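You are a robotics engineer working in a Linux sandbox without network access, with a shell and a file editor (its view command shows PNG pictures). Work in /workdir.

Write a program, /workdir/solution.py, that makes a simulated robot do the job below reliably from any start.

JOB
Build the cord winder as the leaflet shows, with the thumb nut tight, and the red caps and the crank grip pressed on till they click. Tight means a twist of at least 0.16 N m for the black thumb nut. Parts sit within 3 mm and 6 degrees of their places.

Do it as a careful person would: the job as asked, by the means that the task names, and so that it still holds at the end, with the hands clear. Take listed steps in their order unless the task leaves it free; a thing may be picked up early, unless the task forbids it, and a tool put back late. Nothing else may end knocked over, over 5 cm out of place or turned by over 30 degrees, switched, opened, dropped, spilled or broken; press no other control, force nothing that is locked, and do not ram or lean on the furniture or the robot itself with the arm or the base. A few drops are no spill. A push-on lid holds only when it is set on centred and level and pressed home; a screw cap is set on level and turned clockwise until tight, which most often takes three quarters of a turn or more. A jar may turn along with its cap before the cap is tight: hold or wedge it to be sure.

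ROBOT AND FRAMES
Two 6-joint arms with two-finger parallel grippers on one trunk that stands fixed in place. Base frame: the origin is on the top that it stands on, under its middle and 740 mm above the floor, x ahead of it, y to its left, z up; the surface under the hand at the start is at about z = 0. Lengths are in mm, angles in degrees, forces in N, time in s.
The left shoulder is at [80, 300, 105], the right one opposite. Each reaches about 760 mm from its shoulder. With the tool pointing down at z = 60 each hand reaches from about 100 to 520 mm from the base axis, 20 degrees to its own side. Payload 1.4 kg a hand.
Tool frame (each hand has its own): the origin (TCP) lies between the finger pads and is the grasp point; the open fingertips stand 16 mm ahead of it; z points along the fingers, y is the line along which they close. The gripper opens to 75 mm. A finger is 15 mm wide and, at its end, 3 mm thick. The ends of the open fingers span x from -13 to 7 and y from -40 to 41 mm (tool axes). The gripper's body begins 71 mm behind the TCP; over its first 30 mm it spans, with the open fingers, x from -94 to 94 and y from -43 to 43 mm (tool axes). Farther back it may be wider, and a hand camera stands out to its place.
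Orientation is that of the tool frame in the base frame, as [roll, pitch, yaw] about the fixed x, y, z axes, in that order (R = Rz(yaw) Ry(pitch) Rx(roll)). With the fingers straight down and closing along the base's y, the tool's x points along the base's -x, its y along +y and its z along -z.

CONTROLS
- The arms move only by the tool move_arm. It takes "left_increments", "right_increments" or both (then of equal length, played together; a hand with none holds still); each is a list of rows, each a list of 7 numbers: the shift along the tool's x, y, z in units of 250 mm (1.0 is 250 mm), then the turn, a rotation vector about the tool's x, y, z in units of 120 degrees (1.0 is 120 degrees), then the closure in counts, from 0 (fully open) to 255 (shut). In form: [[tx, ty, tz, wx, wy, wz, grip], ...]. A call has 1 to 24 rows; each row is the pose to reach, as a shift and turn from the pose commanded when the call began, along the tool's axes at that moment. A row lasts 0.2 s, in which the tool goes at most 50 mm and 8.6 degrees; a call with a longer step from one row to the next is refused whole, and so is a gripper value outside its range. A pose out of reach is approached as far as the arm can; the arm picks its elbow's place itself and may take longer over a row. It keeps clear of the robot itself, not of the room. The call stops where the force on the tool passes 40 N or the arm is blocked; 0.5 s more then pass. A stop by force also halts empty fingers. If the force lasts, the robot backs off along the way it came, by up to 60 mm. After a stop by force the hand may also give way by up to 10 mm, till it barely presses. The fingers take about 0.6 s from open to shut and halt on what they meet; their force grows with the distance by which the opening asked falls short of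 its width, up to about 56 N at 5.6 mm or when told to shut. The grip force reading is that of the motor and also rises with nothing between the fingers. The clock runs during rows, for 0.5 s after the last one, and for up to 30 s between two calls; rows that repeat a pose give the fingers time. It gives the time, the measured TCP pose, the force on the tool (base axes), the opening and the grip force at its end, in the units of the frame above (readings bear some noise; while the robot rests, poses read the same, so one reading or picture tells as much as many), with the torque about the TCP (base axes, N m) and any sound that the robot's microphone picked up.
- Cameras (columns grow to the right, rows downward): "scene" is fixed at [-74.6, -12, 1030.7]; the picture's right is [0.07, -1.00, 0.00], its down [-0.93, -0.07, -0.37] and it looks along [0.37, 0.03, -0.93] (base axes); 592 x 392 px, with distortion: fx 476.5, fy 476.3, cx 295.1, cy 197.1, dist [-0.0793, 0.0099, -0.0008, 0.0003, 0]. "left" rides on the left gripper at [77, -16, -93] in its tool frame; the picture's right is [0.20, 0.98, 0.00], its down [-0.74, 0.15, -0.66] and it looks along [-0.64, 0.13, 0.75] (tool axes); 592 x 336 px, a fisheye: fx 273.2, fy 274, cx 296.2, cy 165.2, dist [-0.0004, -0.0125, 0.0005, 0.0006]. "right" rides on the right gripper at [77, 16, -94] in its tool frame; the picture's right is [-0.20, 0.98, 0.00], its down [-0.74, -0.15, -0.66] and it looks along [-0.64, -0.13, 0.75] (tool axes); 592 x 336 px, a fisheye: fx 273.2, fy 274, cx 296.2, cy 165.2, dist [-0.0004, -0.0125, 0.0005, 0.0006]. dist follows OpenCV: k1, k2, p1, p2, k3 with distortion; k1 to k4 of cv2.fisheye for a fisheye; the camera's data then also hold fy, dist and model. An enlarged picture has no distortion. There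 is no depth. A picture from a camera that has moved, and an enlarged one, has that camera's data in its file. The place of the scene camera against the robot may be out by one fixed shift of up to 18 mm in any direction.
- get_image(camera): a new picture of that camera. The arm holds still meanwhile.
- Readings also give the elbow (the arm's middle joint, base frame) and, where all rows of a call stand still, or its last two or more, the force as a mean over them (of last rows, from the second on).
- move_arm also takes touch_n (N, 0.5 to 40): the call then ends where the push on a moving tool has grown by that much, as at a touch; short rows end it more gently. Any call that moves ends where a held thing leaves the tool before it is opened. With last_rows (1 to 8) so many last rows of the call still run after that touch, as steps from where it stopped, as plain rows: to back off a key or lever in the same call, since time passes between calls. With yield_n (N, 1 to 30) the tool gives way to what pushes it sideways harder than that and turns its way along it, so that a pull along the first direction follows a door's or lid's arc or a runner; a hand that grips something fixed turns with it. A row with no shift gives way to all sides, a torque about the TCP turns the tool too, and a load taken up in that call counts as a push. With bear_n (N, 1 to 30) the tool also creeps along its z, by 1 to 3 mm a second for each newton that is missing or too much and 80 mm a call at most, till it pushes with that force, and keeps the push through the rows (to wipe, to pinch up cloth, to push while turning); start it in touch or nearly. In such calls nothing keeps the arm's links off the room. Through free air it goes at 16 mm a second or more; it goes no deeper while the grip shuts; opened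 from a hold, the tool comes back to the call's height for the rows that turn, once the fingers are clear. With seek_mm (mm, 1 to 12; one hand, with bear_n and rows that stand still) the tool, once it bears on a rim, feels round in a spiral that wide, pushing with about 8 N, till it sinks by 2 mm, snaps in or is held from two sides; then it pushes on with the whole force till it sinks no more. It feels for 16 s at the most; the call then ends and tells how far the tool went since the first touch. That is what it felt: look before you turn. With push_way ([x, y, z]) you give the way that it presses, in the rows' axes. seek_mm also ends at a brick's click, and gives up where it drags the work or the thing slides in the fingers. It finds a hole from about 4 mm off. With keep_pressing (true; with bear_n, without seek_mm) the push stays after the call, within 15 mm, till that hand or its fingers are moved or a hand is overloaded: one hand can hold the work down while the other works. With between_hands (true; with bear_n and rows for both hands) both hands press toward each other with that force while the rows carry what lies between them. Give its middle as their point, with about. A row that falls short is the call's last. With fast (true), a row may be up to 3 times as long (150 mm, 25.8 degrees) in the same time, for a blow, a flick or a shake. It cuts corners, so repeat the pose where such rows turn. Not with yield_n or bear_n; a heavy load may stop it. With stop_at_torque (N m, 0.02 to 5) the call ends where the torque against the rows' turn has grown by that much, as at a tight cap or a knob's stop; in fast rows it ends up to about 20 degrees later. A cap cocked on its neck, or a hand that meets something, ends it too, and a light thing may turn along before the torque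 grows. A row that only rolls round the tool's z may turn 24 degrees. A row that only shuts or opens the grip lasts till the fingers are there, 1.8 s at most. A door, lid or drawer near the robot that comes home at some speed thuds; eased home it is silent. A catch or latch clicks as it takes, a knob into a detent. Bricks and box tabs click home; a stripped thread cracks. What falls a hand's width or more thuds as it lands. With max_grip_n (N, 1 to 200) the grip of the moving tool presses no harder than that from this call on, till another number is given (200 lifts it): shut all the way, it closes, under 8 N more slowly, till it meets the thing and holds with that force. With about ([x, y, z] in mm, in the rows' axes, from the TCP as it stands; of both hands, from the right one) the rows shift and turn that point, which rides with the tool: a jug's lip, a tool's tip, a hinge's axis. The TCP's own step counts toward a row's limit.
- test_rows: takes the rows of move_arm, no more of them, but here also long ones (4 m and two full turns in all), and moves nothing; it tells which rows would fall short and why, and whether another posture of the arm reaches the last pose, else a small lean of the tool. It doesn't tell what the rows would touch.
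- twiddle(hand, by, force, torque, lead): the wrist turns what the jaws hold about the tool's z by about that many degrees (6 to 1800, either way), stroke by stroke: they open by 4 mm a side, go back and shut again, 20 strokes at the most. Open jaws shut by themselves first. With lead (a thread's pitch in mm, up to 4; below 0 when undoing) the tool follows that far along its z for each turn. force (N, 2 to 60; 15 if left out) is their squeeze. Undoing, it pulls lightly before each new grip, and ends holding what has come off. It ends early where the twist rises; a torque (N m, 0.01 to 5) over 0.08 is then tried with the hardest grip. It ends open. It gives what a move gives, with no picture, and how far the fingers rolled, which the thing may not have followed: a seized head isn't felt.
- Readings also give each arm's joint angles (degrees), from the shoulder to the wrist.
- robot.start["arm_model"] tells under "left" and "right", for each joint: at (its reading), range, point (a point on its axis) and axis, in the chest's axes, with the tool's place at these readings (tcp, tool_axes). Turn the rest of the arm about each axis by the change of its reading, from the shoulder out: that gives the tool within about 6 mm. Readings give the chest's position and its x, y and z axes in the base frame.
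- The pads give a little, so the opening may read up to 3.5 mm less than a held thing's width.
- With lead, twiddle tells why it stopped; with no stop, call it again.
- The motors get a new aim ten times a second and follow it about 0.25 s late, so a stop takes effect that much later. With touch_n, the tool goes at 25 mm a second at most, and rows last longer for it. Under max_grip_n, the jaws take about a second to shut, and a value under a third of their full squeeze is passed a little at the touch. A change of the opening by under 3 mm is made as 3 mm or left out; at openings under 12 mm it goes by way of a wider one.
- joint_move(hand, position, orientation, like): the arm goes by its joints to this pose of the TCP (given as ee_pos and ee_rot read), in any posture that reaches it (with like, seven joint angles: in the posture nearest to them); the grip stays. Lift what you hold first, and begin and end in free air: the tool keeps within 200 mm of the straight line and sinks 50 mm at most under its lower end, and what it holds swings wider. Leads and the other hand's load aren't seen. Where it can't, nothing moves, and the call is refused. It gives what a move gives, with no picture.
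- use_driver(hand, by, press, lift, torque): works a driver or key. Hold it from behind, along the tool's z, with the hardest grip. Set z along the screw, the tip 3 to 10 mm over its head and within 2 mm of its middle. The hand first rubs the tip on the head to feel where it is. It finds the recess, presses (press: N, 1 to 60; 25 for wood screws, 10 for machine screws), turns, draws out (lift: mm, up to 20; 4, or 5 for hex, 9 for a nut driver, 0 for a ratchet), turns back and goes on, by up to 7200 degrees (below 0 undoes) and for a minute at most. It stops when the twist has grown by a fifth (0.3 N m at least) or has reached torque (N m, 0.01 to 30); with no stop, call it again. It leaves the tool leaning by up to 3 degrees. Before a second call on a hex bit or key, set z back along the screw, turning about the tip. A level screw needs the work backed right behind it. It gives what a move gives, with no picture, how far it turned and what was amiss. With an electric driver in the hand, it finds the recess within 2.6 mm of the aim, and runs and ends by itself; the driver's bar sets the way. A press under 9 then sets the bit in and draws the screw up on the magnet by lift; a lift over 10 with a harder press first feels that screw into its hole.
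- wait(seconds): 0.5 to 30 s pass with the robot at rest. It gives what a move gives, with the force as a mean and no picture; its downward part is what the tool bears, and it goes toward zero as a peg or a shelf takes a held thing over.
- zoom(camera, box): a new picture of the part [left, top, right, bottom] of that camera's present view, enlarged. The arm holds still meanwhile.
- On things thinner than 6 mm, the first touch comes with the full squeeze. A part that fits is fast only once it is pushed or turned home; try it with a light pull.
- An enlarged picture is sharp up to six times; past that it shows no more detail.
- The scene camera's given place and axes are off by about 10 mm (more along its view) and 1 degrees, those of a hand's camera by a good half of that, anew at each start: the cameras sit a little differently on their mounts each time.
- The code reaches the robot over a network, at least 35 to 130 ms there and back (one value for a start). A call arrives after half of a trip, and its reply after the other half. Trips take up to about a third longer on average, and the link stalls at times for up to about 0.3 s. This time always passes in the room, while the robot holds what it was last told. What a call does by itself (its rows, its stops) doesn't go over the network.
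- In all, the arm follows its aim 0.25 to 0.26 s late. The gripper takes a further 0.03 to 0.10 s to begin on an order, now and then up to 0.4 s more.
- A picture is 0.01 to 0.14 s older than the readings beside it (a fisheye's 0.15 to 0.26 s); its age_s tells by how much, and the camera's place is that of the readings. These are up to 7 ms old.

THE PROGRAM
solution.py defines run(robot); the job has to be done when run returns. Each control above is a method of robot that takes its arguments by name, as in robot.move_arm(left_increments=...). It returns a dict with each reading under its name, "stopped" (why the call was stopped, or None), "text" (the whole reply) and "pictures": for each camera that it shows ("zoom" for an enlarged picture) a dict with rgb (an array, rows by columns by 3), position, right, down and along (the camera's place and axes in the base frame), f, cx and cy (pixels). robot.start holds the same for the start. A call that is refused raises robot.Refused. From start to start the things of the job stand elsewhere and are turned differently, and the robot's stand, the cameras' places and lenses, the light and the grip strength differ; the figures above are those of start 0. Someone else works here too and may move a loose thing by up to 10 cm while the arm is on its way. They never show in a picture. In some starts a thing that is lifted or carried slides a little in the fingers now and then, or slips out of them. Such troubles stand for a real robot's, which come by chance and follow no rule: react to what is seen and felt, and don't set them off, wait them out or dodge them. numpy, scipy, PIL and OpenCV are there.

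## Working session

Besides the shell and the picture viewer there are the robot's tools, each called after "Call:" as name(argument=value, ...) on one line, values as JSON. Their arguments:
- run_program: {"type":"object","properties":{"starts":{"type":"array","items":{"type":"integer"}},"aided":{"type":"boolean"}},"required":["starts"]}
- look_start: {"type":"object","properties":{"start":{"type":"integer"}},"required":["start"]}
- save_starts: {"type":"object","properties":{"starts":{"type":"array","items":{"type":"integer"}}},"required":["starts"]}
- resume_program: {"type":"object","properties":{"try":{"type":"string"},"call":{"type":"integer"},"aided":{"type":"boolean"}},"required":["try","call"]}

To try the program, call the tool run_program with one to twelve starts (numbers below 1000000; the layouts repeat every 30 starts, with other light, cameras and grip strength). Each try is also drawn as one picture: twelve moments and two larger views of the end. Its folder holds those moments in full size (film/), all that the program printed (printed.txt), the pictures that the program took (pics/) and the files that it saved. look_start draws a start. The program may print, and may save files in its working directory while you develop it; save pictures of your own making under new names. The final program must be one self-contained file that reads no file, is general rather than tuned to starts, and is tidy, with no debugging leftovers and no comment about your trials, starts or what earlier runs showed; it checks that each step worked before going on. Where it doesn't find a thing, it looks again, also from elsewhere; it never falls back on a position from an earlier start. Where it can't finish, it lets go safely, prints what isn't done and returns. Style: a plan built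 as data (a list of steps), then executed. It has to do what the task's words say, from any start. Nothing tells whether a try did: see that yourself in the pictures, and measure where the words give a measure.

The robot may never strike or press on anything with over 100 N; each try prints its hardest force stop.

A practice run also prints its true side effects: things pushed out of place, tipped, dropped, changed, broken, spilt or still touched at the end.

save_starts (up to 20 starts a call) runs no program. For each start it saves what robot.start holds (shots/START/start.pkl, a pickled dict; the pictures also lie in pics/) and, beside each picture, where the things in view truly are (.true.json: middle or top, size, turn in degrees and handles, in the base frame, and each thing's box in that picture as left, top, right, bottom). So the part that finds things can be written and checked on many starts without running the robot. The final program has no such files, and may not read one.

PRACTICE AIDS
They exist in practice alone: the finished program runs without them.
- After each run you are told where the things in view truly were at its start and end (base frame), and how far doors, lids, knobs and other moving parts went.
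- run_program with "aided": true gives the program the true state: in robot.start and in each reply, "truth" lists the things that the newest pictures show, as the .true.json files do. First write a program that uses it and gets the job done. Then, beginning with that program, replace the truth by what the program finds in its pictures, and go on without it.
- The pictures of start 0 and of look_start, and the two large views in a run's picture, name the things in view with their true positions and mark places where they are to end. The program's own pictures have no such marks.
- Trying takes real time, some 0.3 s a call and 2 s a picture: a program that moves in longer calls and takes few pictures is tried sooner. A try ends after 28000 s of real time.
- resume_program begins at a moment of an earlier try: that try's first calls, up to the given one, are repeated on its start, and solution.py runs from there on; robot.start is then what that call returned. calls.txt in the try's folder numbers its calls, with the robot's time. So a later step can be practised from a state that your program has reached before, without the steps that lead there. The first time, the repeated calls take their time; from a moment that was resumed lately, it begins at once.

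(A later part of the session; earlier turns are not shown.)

View /workdir/tmp/a.png

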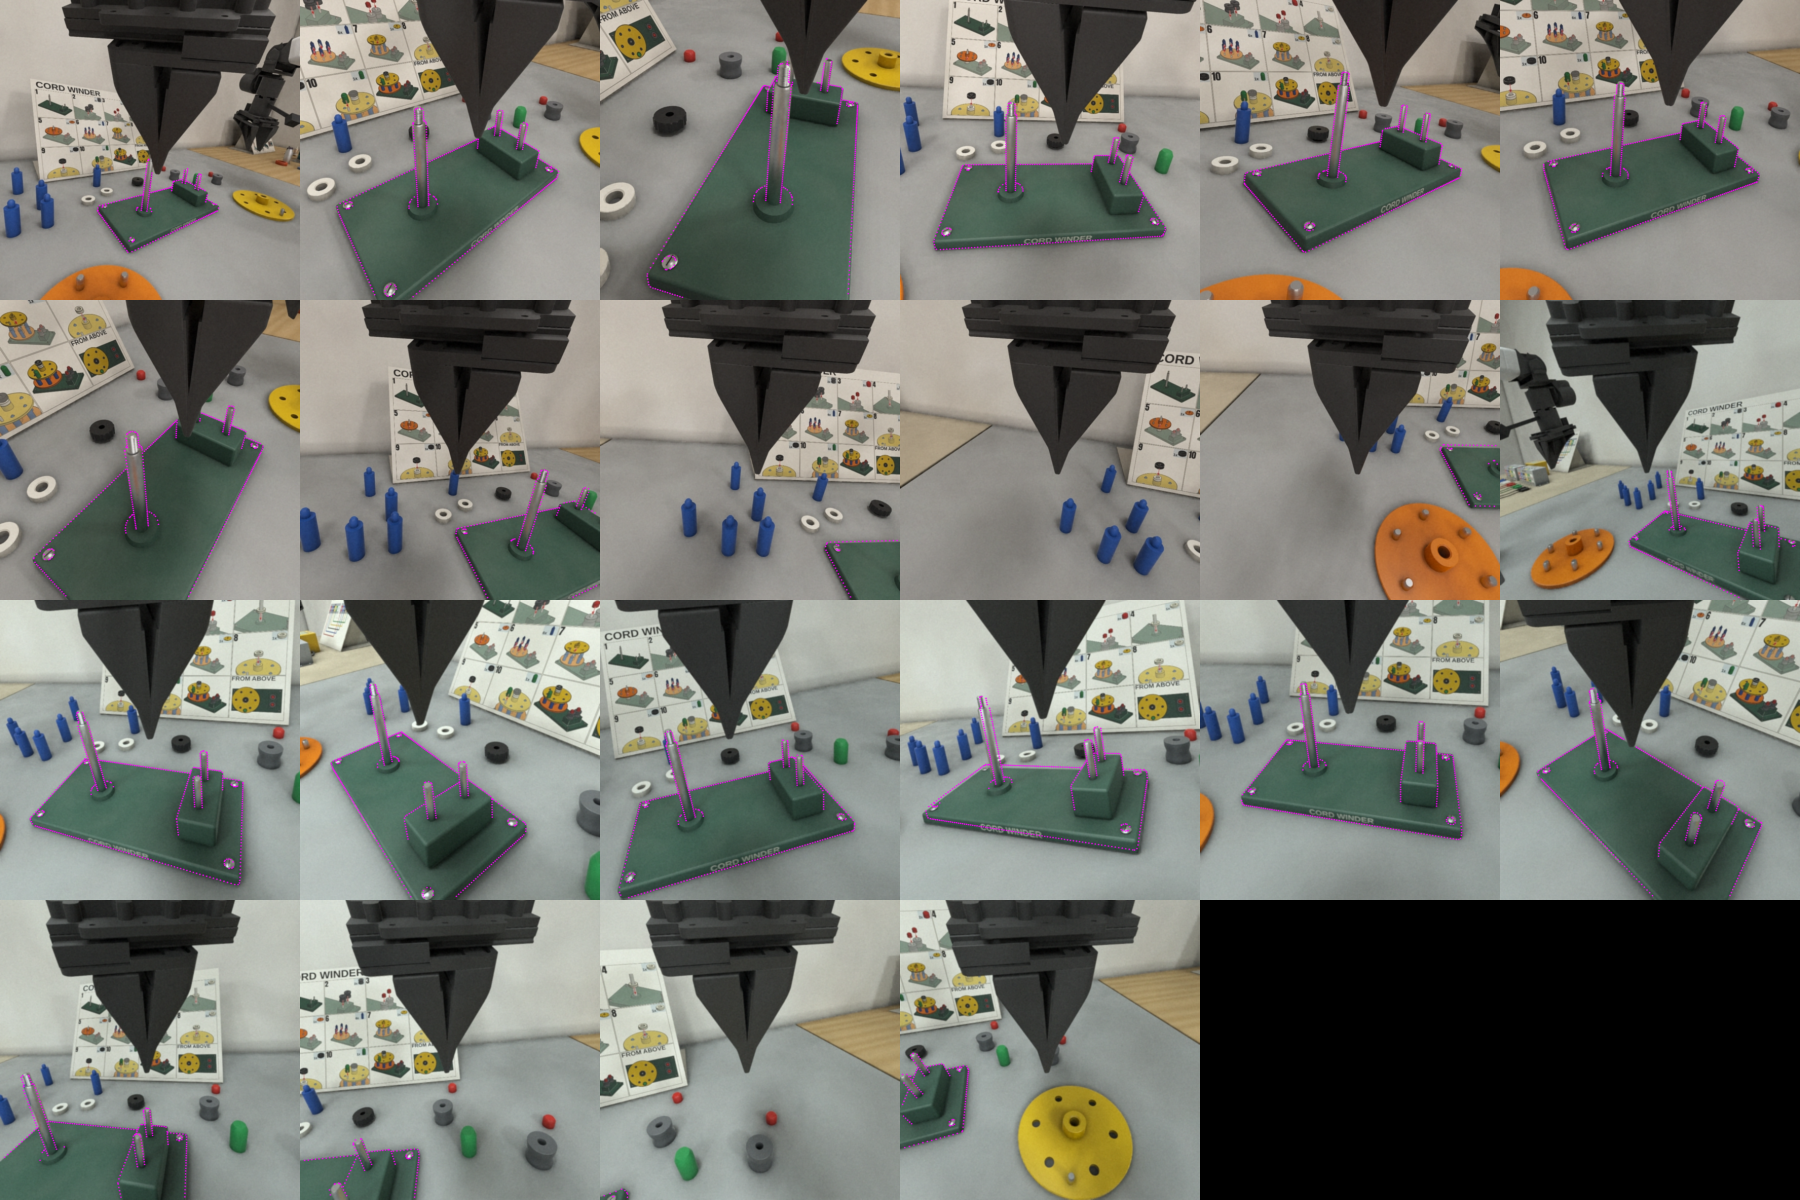

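```bash
cd /workdir && ls && cat build.sh && wc -l src/*.py && cat src/a_geom.py src/b_shapes.py
```

```text
__pycache__
build.sh
dev.py
dims.py
exp_run.py
explib.py
fing1.py
fingdef.py
harness.py
kin.py
mont.py
old
pics
plot.py
runs
shots
solution.py
src
start0
t1.py
t2.py
tmp
vis0.py
x1.py
#!/bin/bash
# build.sh [extra files...]: library + extras + harness
cd /workdir && cat src/*.py "$@" harness.py > solution.py && python3 -m py_compile solution.py
  231 src/a_geom.py
   80 src/b_shapes.py
  260 src/c_vision.py
  177 src/d_arm.py
  225 src/e_table.py
  973 total
"""Builds the cord winder with both arms, guided by the hand cameras.

Each hand camera is first calibrated on its own fingers and each arm on the base plate, whose
middle is the origin of the working frame. Lengths are in mm; poses are 4 x 4 matrices.
"""
import math
from functools import cached_property

import cv2
import numpy as np
from scipy.optimize import least_squares
from scipy.spatial import ConvexHull
from scipy.spatial.transform import Rotation

UP = np.array([0.0, 0.0, 1.0])
FAR = 30.0


# ------------------------------------------------------------------ poses

def shift(x=0.0, y=0.0, z=0.0):
    pose = np.eye(4)
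    pose[:3, 3] = x, y, z
    return pose


def spin(axis, degrees):
    """A turn about the x (0), y (1) or z (2) axis."""
    pose = np.eye(4)
    i, j = (axis + 1) % 3, (axis + 2) % 3
    pose[i, i] = pose[j, j] = math.cos(math.radians(degrees))
    pose[j, i] = math.sin(math.radians(degrees))
    pose[i, j] = -pose[j, i]
    return pose


def inverse(pose):
    result = np.eye(4)
    result[:3, :3] = pose[:3, :3].T
    result[:3, 3] = -pose[:3, 3] @ pose[:3, :3]
    return result


def carry(pose, points):
    return np.asarray(points, float) @ pose[:3, :3].T + pose[:3, 3]


def motion(step, centre):
    """The move that turns by step[3:] (radians) about centre and shifts by step[:3]."""
    pose = np.eye(4)
    pose[:3, :3] = cv2.Rodrigues(np.array(step[3:], float))[0]
    pose[:3, 3] = centre + np.asarray(step[:3]) - pose[:3, :3] @ centre
    return pose


def step_of(pose, centre):
    """The inverse of motion()."""
    turn = Rotation.from_matrix(pose[:3, :3]).as_rotvec()
    return np.r_[carry(pose, centre) - centre, turn]


def unit(vectors):
    return vectors / (np.linalg.norm(vectors, axis=-1, keepdims=True) + 1e-12)


def heading(vector):
    return math.degrees(math.atan2(vector[1], vector[0]))


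def wrap(degrees, period=360.0):
    return (degrees + period / 2) % period - period / 2


def lean(pose):
    """The angle between the pose's z axis and the vertical."""
    return math.degrees(math.acos(np.clip(pose[2, 2], -1, 1)))


def aligning(axis, target):
    """The shortest turn (a rotation vector) that takes one unit vector to another."""
    normal = np.cross(axis, target)
    return unit(normal) * math.atan2(np.linalg.norm(normal), axis @ target)


# ------------------------------------------------------------------ arm kinematics

SIDES = {"left": 1, "right": -1}
FINGERS_DOWN = spin(1, 180)
WRIST_TO_TOOL = FINGERS_DOWN @ shift(44, 0, 166.25)
UPPER_ARM, FOREARM, FOREARM_RISE, WRIST_LINK = 264.0, 245.0, 60.0, 74.0
JOINT_LOW = np.array([-140, -80, 8, -85, 8, -113])
JOINT_HIGH = np.array([165, 110, 168, 85, 172, 113])


def links(side, q):
    """Poses of the shoulder, the elbow, the forearm's end, the wrist and the tool."""
    shoulder = shift(60, 300 * side, 105) @ spin(2, -side * q[0]) @ shift(20)
    elbow = shoulder @ spin(1, q[1]) @ shift(z=UPPER_ARM)
    forearm = elbow @ spin(1, q[2] - 90) @ shift(FOREARM, 0, FOREARM_RISE)
    wrist = forearm @ spin(1, q[3] - 90) @ shift(z=-WRIST_LINK)
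    tool = wrist @ spin(0, side * (q[4] - 90)) @ spin(2, side * q[5]) @ WRIST_TO_TOOL
    return shoulder, elbow, forearm, wrist, tool


def solve_joints(side, tool):
    """Joint angles for a tool pose; not numbers where it is out of reach."""
    wrist = shift(-60, -300 * side, -105) @ tool @ inverse(WRIST_TO_TOOL)
    swing = heading(wrist[:2, 3])
    wrist = spin(2, -swing) @ wrist
    pitch = math.atan2(wrist[0, 2], wrist[2, 2])
    out = wrist[0, 3] + WRIST_LINK * math.sin(pitch) - 20
    up = wrist[2, 3] + WRIST_LINK * math.cos(pitch)
    span = math.hypot(out, up)
    cosine = (UPPER_ARM ** 2 + span ** 2 - FOREARM ** 2 - FOREARM_RISE ** 2) / (2 * UPPER_ARM * span)
    if abs(cosine) > 1:
        return np.full(6, np.nan)
    upper = math.atan2(out, up) - math.acos(cosine)
    fore = math.atan2(out - UPPER_ARM * math.sin(upper), up - UPPER_ARM * math.cos(upper))
    fore += math.atan2(FOREARM_RISE, FOREARM)
    q = np.degrees([0, upper, fore - upper, pitch - fore, -side * math.asin(np.clip(wrist[1, 2], -1, 1)),
                    side * math.atan2(wrist[1, 0], wrist[1, 1])])
    return q + [-side * swing, 0, 0, 180, 90, 0]


def joint_room(q):
    """Degrees left to the nearest joint limit; negative where the pose is out of reach."""
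    return -90.0 if np.isnan(q[0]) else float(np.minimum(q - JOINT_LOW, JOINT_HIGH - q).min())


def hand_pose(position, bearing, tilt):
    """The tool at position, its fingers leaning by tilt from straight down toward the bearing."""
    return shift(*position) @ spin(2, bearing) @ spin(1, -tilt) @ FINGERS_DOWN


# ------------------------------------------------------------------ solids

class Solid:
    """A convex piece of a thing.

    Its colour is None where it only hides what lies behind it; rim is the height of an edge that
    shows even where it isn't on the outline.
    """

    def __init__(self, points, colour=None, rim=np.nan):
        self.points, self.colour = np.array(points, float), colour
        hull = ConvexHull(self.points)
        self.faces = hull.equations
        face = np.repeat(np.arange(len(self.faces)), 3)
        corner = np.tile([0, 1, 2], len(self.faces))
        other = hull.neighbors.ravel()
        flatness = np.sum(self.faces[face, :3] * self.faces[other, :3], axis=1)
        real = (face < other) & (flatness < 1 - 1e-9)
        ends = np.c_[hull.simplices[face, (corner + 1) % 3], hull.simplices[face, (corner + 2) % 3]]
        self.edges, self.edge_faces = ends[real], np.c_[face, other][real]
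        self.creased = np.all(self.points[self.edges, 2] == rim, axis=1)
        self.planes = self.faces[np.unique(self.faces.round(5), axis=0, return_index=True)[1]]
        self.centre = (self.points.min(0) + self.points.max(0)) / 2
        self.radius = np.linalg.norm(self.points - self.centre, axis=1).max()

    @cached_property
    def cloud(self):
        """Points some 5 mm apart that stand for the solid where clearances are reckoned."""
        low, high = self.points.min(0), self.points.max(0)
        axes = [np.linspace(a, b, int((b - a) / 5) + 2) for a, b in zip(low, high)]
        grid = np.stack(np.meshgrid(*axes), axis=-1).reshape(-1, 3)
        depth = grid @ self.planes[:, :3].T + self.planes[:, 3]
        onto = grid - self.planes[depth.argmax(1), :3] * depth.max(1)[:, None]
        points = np.vstack([self.points, onto[np.abs(depth.max(1)) < 3]])
        return points[np.unique(np.round(points / 4), axis=0, return_index=True)[1]]

    def distance(self, points):
        """At least how far the nearest of the points is; negative where one lies inside."""
        spans = np.linalg.norm(points - self.centre, axis=1) - self.radius
        near = points[spans < FAR]
        return min(FAR, (near @ self.planes[:, :3].T + self.planes[:, 3]).max(1).min()) if len(near) else FAR

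    def entry(self, origin, rays):
        """How far each ray runs before it enters the solid."""
        result = np.full(len(rays), np.inf)
        offset = self.centre - origin
        near = np.flatnonzero(offset @ offset - (rays @ offset) ** 2 < self.radius ** 2)
        if len(near):
            slope = rays[near] @ self.planes[:, :3].T + 1e-12
            run = -(self.planes[:, :3] @ origin + self.planes[:, 3]) / slope
            enter = np.where(slope < 0, run, -np.inf).max(1)
            leave = np.where(slope > 0, run, np.inf).min(1)
            result[near] = np.where((enter < leave) & (enter > 0), enter, np.inf)
        return result


def lathe(profile, at=(0.0, 0.0)):
    """Corners of a turned piece whose profile is a list of (radius, height)."""
    count = 16 + 4 * int(3 * math.sqrt(max(radius for radius, _ in profile)))
    angle = np.arange(count) * 2 * math.pi / count
    return np.vstack([np.c_[at[0] + radius * np.cos(angle), at[1] + radius * np.sin(angle),
                            np.full(count, height)] for radius, height in profile])


def block(low, high, rounding=0.0):
    """Corners of a box with rounded edges."""
    low, high = np.array(low, float), np.array(high, float)
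    signs = np.array([(x, y, z) for x in (-1, 1) for y in (-1, 1) for z in (-1, 1)])
    fan = [np.roll(way, k) for way in ((1, 0, 0), (1, 1, 0), (1, 0.41, 0), (0.41, 1, 0), (1, 1, 1))
           for k in range(3)]
    corner = (high - low) / 2 - rounding + unit(np.array(fan)) * rounding
    return np.unique(((low + high) / 2 + signs[:, None] * corner).reshape(-1, 3), axis=0)


def hole(radius, height, at=(0.0, 0.0)):
    """The mouth of a hole in a face that looks up."""
    return Solid(lathe([(radius - 0.5, height - 0.02), (radius, height + 0.02)], at), "hole")


def around(radius, first=0.0):
    """Six places evenly spread on a circle."""
    return [(radius * math.cos(angle), radius * math.sin(angle))
            for angle in np.radians(first + 60 * np.arange(6))]


class Body:
    def __init__(self, solids, pose):
        self.solids, self.pose = solids, pose

    def moved(self, move):
        return Body(self.solids, move @ self.pose)

    def corners(self):
        return carry(self.pose, np.vstack([solid.points for solid in self.solids]))

    def cloud(self):
        return carry(self.pose, np.vstack([solid.cloud for solid in self.solids]))


# ------------------------------------------------------------------ the things of the job

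SHAFT, SHAFT_TOP = (0.0, 55.7), 142.5
PINS, PIN_TOP = [(21.1, -85.9), (-21.1, -85.9)], 88.0
STUDS, STUD_TOP = around(52.0, 30), 23.5
CRANK, CRANK_TOP = (-60.6, 0.0), 26.5

PLATE = [
    Solid(block((-65, -131, 0), (65, 131, 15), 3), "plate"),
    Solid(block((-42, -106, 5), (42, -66, 47.5), 3), "plate"),
    Solid(lathe([(16, 8), (16, 20)], SHAFT), "plate"),
    Solid(lathe([(6, 10), (6, 128), (5.3, 129)], SHAFT), "steel"),
    Solid(lathe([(3.9, 110), (3.9, SHAFT_TOP - 1), (3.2, SHAFT_TOP)], SHAFT), "steel"),
    *[Solid(lathe([(4, 35), (4, PIN_TOP - 1), (3.3, PIN_TOP)], at), "steel") for at in PINS],
    *[Solid(lathe([(4.5, 15), (4, 16.1), (2.2, 17.3)], (x, y)), "steel")
      for x in (-54.5, 54.5) for y in (-120.5, 120.5)],
]


def disc(colour, hub_top):
    return [Solid(lathe([(74.3, 0), (75, 0.7), (75, 7.3), (74.3, 8)]), colour),
            Solid(lathe([(15, 2), (15, hub_top - 0.7), (14.3, hub_top)]), colour), hole(6.4, hub_top)]


class Kind:
    """A kind of loose part. It stands on z = 0 and is gripped where it is width wide, with the
    fingertips at the height tips."""

    def __init__(self, name, count, width, tips, solids):
        self.name, self.count, self.width, self.tips, self.solids = name, count, width, tips, solids
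        corners = np.vstack([solid.points for solid in solids])
        self.radius, self.height = np.hypot(*corners[:, :2].T).max(), corners[:, 2].max()
        self.colour = solids[0].colour


ROLLER = Kind("grey roller", 2, 34, 10, [
    Solid(lathe([(16.8, 0), (17, 0.2), (17, 6.7), (15, 15.01)]), "grey"),
    Solid(lathe([(15, 14.99), (17, 23.3), (17, 29.8), (16.8, 30)]), "grey", rim=29.8), hole(5.1, 30)])
CAP = Kind("red cap", 2, 18, 3, [Solid(lathe([(8.7, 0), (9, 0.3), (9, 12.4), (6.8, 16)]), "red")])
RING = Kind("white ring", 2, 30, 1.5, [
    Solid(lathe([(14.3, 0), (15, 0.7), (15, 9.3), (14.8, 9.8), (14.3, 10)]), "white", rim=9.8), hole(6.6, 10)])
PEG = Kind("blue peg", 6, 20, 26, [
    Solid(lathe([(10, 0), (10, 50)]), "blue"), Solid(lathe([(5.1, 45), (5.1, 58.5), (3.05, 62)]), "blue")])
NUT = Kind("black thumb nut", 1, 34, 5, [
    Solid(lathe([(16.8, 6), (17, 18)]), "black", rim=18), Solid(lathe([(10, 0), (10, 7)]), "black"), hole(4.3, 18)])
GRIP = Kind("green crank grip", 1, 22, 12, [Solid(lathe([(10.8, 0), (11, 0.2), (11, 33), (8, 40)]), "green")])
ORANGE = Kind("orange disc", 1, 30, 12, disc("orange", 32) + [
    Solid(lathe([(5, 2), (5, STUD_TOP - 3.3), (3.4, STUD_TOP)], at), "steel") for at in STUDS])
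YELLOW = Kind("yellow disc", 1, 30, 11, disc("yellow", 28) + [hole(5.7, 8, at) for at in STUDS] + [
    Solid(lathe([(3.6, 2), (3.6, CRANK_TOP - 0.8), (3, CRANK_TOP)], CRANK), "steel")])
KINDS = [ORANGE, YELLOW, PEG, GRIP, CAP, NUT, ROLLER, RING]


# ------------------------------------------------------------------ the hands

# Cross-sections of the finger on the +y side, from its tip to its root.
FINGER_SECTIONS = np.array([
    [(5.97, 0, 16), (5.97, 3.01, 16), (-6.66, 0, 15.32), (-6.66, 2.6, 15.32)],
    [(6.25, 0.6, -10.65), (6.25, 7.39, -10.65), (-30.26, 1.12, -10.39), (-30.26, 5, -10.39)],
    [(6.66, 1.44, -47.82), (6.66, 22.47, -47.82), (-56.21, 2.48, -42.4), (-56.21, 8, -42.4)],
    [(6.01, 1.76, -61.94), (6.01, 24.4, -61.94), (-64.34, 3.28, -61.43), (-64.34, 20.4, -61.43)]])
FINGERS = {side: [Solid(FINGER_SECTIONS[k:k + 2].reshape(-1, 3) * [1, side, 1], "black" if k < 2 else None)
                  for k in range(3)] + [Solid(block((-94, side * 12 - 13, -80), (9, side * 12 + 13, -57)))]
           for side in (1, -1)}
PALM = [Solid(block((-95, -46, -97), (9, 46, -62))), Solid(block((-95, -30, -200), (-13, 30, -95), 12))]
WRIST_MOTOR = Solid(block((-45, -35, -33), (98, 35, 110), 15))
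FULL_OPENING = 75.0


def fingers(tool, opening):
    return [Body(FINGERS[side], tool @ shift(y=side * opening / 2)) for side in (1, -1)]


def camera_solids(mount):
    """The camera at its place on the hand, and the bar that holds it."""
    case = carry(mount, block((-16, -16, -34), (16, 16, 3)))
    bar = np.vstack([carry(mount, block((-9, -9, -34), (9, 9, -20))), block((-20, -10, -144), (-10, 10, -126))])
    return [Solid(case), Solid(bar)]
```

```bash
cd /workdir && cat src/c_vision.py
```

```text
# ------------------------------------------------------------------ pictures

def ramp(values, zero, one):
    return np.clip((values - zero) / (one - zero), 0, 1)


# How much a pixel looks like each colour, from the logarithms of its red and blue over its
# green and of its brightness, all against the grey of the table.
COLOURS = {
    "red": lambda r, b, v: ramp(r, 0.4, 0.9) * ramp(b, -0.6, -0.35),
    "orange": lambda r, b, v: ramp(r, 0.25, 0.4) * ramp(b, -0.4, -0.75),
    "yellow": lambda r, b, v: ramp(r, 0.42, 0.3) * ramp(r, -0.25, -0.1) * ramp(b, -0.45, -0.9),
    "blue": lambda r, b, v: ramp(b, 0.2, 0.45) * ramp(r, -0.1, -0.3),
    "green": lambda r, b, v: ramp(r, -0.45, -0.7) * ramp(b, -0.33, -0.5),
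    "plate": lambda r, b, v: ramp(r, -0.1, -0.24) * ramp(b, 0.1, 0.0) * ramp(b, -0.65, -0.45),
    "white": lambda r, b, v: ramp(v, 0.04, 0.16) * ramp(np.hypot(r, b), 0.3, 0.2),
    "grey": lambda r, b, v: ramp(v, -0.15, -0.35) * ramp(v, -1.7, -1.3) * ramp(np.hypot(r, b), 0.3, 0.18),
    "black": lambda r, b, v: ramp(v, -0.6, -1.0) * ramp(np.hypot(r, b), 0.4, 0.25),
}


def table_grey(rgb):
    """The logarithm of the table's colour in a picture that shows much of it."""
    logs = np.log(rgb[::4, ::4].reshape(-1, 3) + 4.0)
    plain = logs[(np.ptp(logs, axis=1) < 0.3) & (logs[:, 1] > math.log(70))]
    return np.median(plain, axis=0)


def sample(image, pixels):
    """The image at an array of (column, row) places."""
    flat = np.nan_to_num(pixels.reshape(-1, 2)).astype(np.float32)
    padded = np.resize(flat, (len(flat) // 512 + 1, 512, 2))
    values = cv2.remap(image, padded, None, cv2.INTER_LINEAR, borderMode=cv2.BORDER_REPLICATE)
    return values.reshape(-1, *image.shape[2:])[:len(flat)].reshape(pixels.shape[:-1] + image.shape[2:])


class View:
    """An enlarged picture, the pose of its camera and the bodies of the hand that carries it."""

    def __init__(self, picture, camera, hand, grey):
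        self.image = cv2.GaussianBlur(picture["rgb"].astype(np.float32), (0, 0), 0.8)
        self.focal, self.middle = picture["f"], np.array([picture["cx"], picture["cy"]])
        self.size = np.array(self.image.shape[1::-1])
        self.camera, self.hand, self.grey, self.maps = camera, hand, grey, {}

    def local(self, points):
        return (points - self.camera[:3, 3]) @ self.camera[:3, :3]

    def project(self, points):
        local = self.local(points)
        return self.focal * local[..., :2] / np.maximum(local[..., 2:], 1e-3) + self.middle

    def rays(self, pixels):
        flat = (np.atleast_2d(pixels) - self.middle) / self.focal
        return unit(np.c_[flat, np.ones(len(flat))] @ self.camera[:3, :3].T)

    def shows(self, pixels, border=0):
        return np.all((pixels > border) & (pixels < self.size - 1 - border), axis=-1)

    def colour(self, name):
        """For each pixel, how much it looks like the named colour (0 to 1)."""
        if name not in self.maps:
            logs = np.log(self.image + 4) - self.grey
            red, blue, value = logs[..., 0] - logs[..., 1], logs[..., 2] - logs[..., 1], logs[..., 1]
            if name in ("white", "grey"):
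                value = value - self.shade(value, np.hypot(red, blue))
            self.maps[name] = COLOURS[name](red, blue, value).astype(np.float32)
        return self.maps[name]

    def shade(self, value, tint):
        """The slowly changing brightness of the bare table."""
        bare = ((tint < 0.1) & (value > -0.45) & (value < 0.2))[::8, ::8].astype(np.float32)
        width = max(6.0, self.focal / 80)
        total = cv2.GaussianBlur(bare * value[::8, ::8].astype(np.float32), (0, 0), width)
        return cv2.resize(total / (cv2.GaussianBlur(bare, (0, 0), width) + 0.02), tuple(self.size))

    def cover(self, bodies, grow=0):
        """A mask of the pixels that the bodies take up."""
        mask = np.zeros(self.image.shape[:2], np.uint8)
        for body in bodies:
            for solid in body.solids:
                points = carry(body.pose, solid.points)
                points = points[self.local(points)[:, 2] > 5]
                if len(points) > 2:
                    corners = np.clip(self.project(points), -20000, 20000).round().astype(np.int32)
                    cv2.fillConvexPoly(mask, cv2.convexHull(corners), 1)
        return cv2.dilate(mask, np.ones((2 * grow + 1, 2 * grow + 1), np.uint8))

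    def cast(self, bodies, pixels):
        """For each pixel, the distance to the first solid behind it and that solid's number."""
        rays = self.rays(pixels)
        reach, owner, number = np.full(len(rays), np.inf), np.full(len(rays), -1), 0
        for body in bodies:
            origin, turned = carry(inverse(body.pose), self.camera[:3, 3]), rays @ body.pose[:3, :3]
            for solid in body.solids:
                run = solid.entry(origin, turned)
                owner[run < reach] = number
                reach = np.minimum(reach, run)
                number += 1
        return reach, owner


class Outline:
    """Places on the edges of the targets that a view should show, with their outward normals."""

    def __init__(self, view, targets, others, gap=4.0):
        solids = [(body, solid) for body in targets + others for solid in body.solids]
        own = sum(len(body.solids) for body in targets)
        rows = np.vstack([np.empty((0, 8))] + [self.trace(view, body, solid, number, gap)
                                               for number, (body, solid) in enumerate(solids[:own])
                                               if solid.colour])
        rows = rows[view.shows(view.project(rows[:, :3]), 4) & (view.local(rows[:, :3])[:, 2] > 10)]
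        pixels, normals = view.project(rows[:, :3]), rows[:, 3:5]
        reach, owner = view.cast(targets + others, np.vstack([pixels - normals, pixels + 2 * normals]))
        colours = np.array([solid.colour or "" for _, solid in solids] + ["none"])
        inner, outer = colours[owner].reshape(2, -1)
        behind = reach[len(rows):] - np.linalg.norm(rows[:, :3] - view.camera[:3, 3], axis=1)
        crease = (rows[:, 6] > 0) & (owner[len(rows):] == rows[:, 5])
        border = (behind > 2) | ((inner != outer) & (behind > -3) & (owner[len(rows):] < own))
        keep = (owner[:len(rows)] == rows[:, 5]) & (crease | ((rows[:, 6] == 0) & border))
        self.points, self.normals, self.pixels = rows[keep, :3], normals[keep], pixels[keep]
        self.solid, self.edge = rows[keep, 5].astype(int), rows[keep, 7]
        self.inner, self.outer = inner[keep], outer[keep]

    @staticmethod
    def trace(view, body, solid, number, gap):
        eye = carry(inverse(body.pose), view.camera[:3, 3])
        facing = (solid.faces[:, :3] @ eye + solid.faces[:, 3] > 0)[solid.edge_faces]
        crease = facing.all(1)
        chosen = np.flatnonzero((facing[:, 0] != facing[:, 1]) | (crease & solid.creased))
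        first, second = solid.points[solid.edges[chosen].T]
        across = np.cross(unit(first - eye), unit(second - eye))
        lengths = view.focal * np.linalg.norm(across, axis=1)
        starts = np.r_[0, np.cumsum(lengths)]
        marks = np.arange(gap / 2, starts[-1], gap)
        edge = np.searchsorted(starts, marks) - 1
        along = (marks - starts[edge]) / lengths[edge]
        points = first[edge] + (second - first)[edge] * along[:, None]
        outward = across[edge] * np.sign(np.sum(across[edge] * (points - solid.centre), axis=1))[:, None]
        normals = unit((outward @ body.pose[:3, :3].T @ view.camera[:3, :3])[:, :2])
        return np.c_[carry(body.pose, points), normals, np.full(len(marks), number),
                     crease[chosen][edge], chosen[edge] + along]

    def profiles(self, image, steps):
        """The image along each normal, averaged a little along the edge."""
        lines = self.pixels[:, None] + self.normals[:, None] * steps[:, None]
        tangents = (self.normals[:, ::-1] * [-1, 1])[:, None]
        return sum(sample(image, lines + tangents * side) for side in (-1.5, 0, 1.5)) / 3

    def offsets(self, view, window, by_colour):
        """How far out the picture's edge lies at each place, and whether one was found there."""
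        pitch = max(0.5, window / 12)
        steps = np.arange(-round(window / pitch) - 2, round(window / pitch) + 3) * pitch
        if by_colour:
            strength = np.zeros((len(self.pixels), len(steps) - 4))
            for name in set(self.inner) & set(COLOURS):
                chosen = (self.inner == name) & (self.outer != name)
                level = self.profiles(view.colour(name), steps)[chosen]
                strength[chosen] = level[:, :-4] - level[:, 4:]
            least = 0.2
        else:
            level = self.profiles(view.image, steps)
            strength = np.linalg.norm(level[:, 4:] - level[:, :-4], axis=2)
            least = 3.0 + 0.02 * level.mean(axis=(1, 2))
        steps = steps[2:-2]
        before, at, after = strength[:, :-2], strength[:, 1:-1], strength[:, 2:]
        merit = np.where((at >= before) & (at > after), at * np.exp(-(steps[1:-1] / window) ** 2), 0)
        best = np.arange(len(merit)), merit.argmax(1)
        bend = np.minimum(before[best] - 2 * at[best] + after[best], -1e-6)
        fine = np.clip(0.5 * (before[best] - after[best]) / bend, -0.5, 0.5)
        return steps[1:-1][best[1]] + fine * pitch, (merit[best] > 0) & (at[best] > least)

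    def gradients(self, view):
        """Pixels along each normal for a millimetre's shift of its place."""
        local = view.local(self.points)
        away = -np.sum(self.normals * local[:, :2], axis=1) / local[:, 2]
        return (view.focal / local[:, 2:] * np.c_[self.normals, away]) @ view.camera[:3, :3].T


class Fit:
    """The rigid move that brings targets onto their edges in one or more views.

    shots: (view, targets, others) each; spread: how far the move about centre may go (mm for
    the shift, degrees for the turn); windows: pixels searched in each round, first by colour
    and then by contrast; start: the move to begin from.
    """

    def __init__(self, shots, centre, spread, colour_windows=(), windows=(5, 4, 3, 2.5, 2, 2), start=None):
        self.centre, self.move = centre, np.eye(4) if start is None else start
        prior = np.diag(1 / np.r_[spread[:3], np.radians(spread[3:])] ** 2)
        rounds = [(window, True) for window in colour_windows] + [(window, False) for window in windows]
        for window, by_colour in rounds:
            slopes, offsets, found, noise = self.measure(shots, window, by_colour)
            step, pull = np.zeros(6), prior @ step_of(self.move, centre)
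            for limit in window * np.array([1.2, 0.9, 0.7]):
                misfit = offsets - slopes @ step
                weights = found * np.clip(1 - (misfit / limit) ** 2, 0, 1) ** 2 / noise ** 2
                self.information = slopes.T @ (slopes * weights[:, None])
                step = np.linalg.solve(self.information + prior, slopes.T @ (weights * offsets) - pull)
            self.move = motion(step, carry(self.move, centre)) @ self.move
        self.matched = found & (np.abs(offsets - slopes @ step) < 1.2 * noise)
        self.count = len(found)
        self.quality = self.matched.sum() / (self.count + 5.0)

    def measure(self, shots, window, by_colour):
        columns, self.outlines = [], []
        for view, targets, others in shots:
            outline = Outline(view, [body.moved(self.move) for body in targets], others)
            gradients = outline.gradients(view)
            slopes = np.c_[gradients, np.cross(outline.points - carry(self.move, self.centre), gradients)]
            noise = np.hypot(0.3 * window, 0.06 * np.linalg.norm(gradients, axis=1))
            columns.append((slopes, *outline.offsets(view, window, by_colour), noise))
            self.outlines.append(outline)
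        return [np.concatenate(column) for column in zip(*columns)]


def search(view, targets, others, centre, reach, level):
    """The shift, within reach, at which the targets best match the view in edges and colour.

    With level the shift is horizontal, else square to the line of sight.
    """
    outline = Outline(view, targets, others)
    if len(outline.pixels) < 12:
        return np.eye(4)
    scale = view.focal / view.local(centre)[2]
    coarse = max(1, round(np.ptp(outline.pixels, axis=0).max() / 60))
    half = int(reach * scale / coarse) + 1

    def shrunk(image):
        image = image[:view.size[1] // coarse * coarse, :view.size[0] // coarse * coarse]
        return cv2.resize(image, None, fx=1 / coarse, fy=1 / coarse, interpolation=cv2.INTER_AREA)

    hidden = shrunk(view.cover(view.hand, coarse).astype(np.float32)) > 0

    def total(image, pixels):
        image = cv2.copyMakeBorder(np.where(hidden, 0.3, image), *[half + 4] * 4, cv2.BORDER_CONSTANT, value=0.3)
        cells = np.round((pixels + 0.5) / coarse - 0.5).astype(int) + 4
        return sum(image[y:y + 2 * half + 1, x:x + 2 * half + 1] for x, y in cells)

    logs = shrunk(np.log(view.image + 12))
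    across, down = cv2.Sobel(logs, -1, 1, 0) / 8, cv2.Sobel(logs, -1, 0, 1) / 8
    slopes = [np.linalg.norm(math.cos(angle) * across + math.sin(angle) * down, axis=2)
              for angle in np.arange(6) * math.pi / 6]
    facing = np.round(np.arctan2(outline.normals[:, 1], outline.normals[:, 0]) * 6 / math.pi).astype(int) % 6
    score = np.zeros((2 * half + 1, 2 * half + 1))
    for k in range(6):
        edges = np.tanh(np.maximum(slopes[k] - 0.7 * slopes[k - 3], 0) / 0.06)
        score += total(edges + cv2.dilate(edges, np.ones((3, 3))), outline.pixels[facing == k])
    for name in set(outline.inner) & set(COLOURS):
        chosen = (outline.inner == name) & (outline.outer != name)
        colour, inward = shrunk(view.colour(name)), 2.5 * coarse * outline.normals[chosen]
        score += 1.5 * total(colour, outline.pixels[chosen] - inward)
        score += total(1 - colour, outline.pixels[chosen] + inward)
    row, column = np.unravel_index(score.argmax(), score.shape)
    ray = view.rays(view.project(centre) + coarse * np.array([column - half, row - half]))[0]
    offset = centre - view.camera[:3, 3]
    run = offset[2] / min(ray[2], -0.05) if level else np.linalg.norm(offset)
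    return shift(*(run * ray - offset))
```

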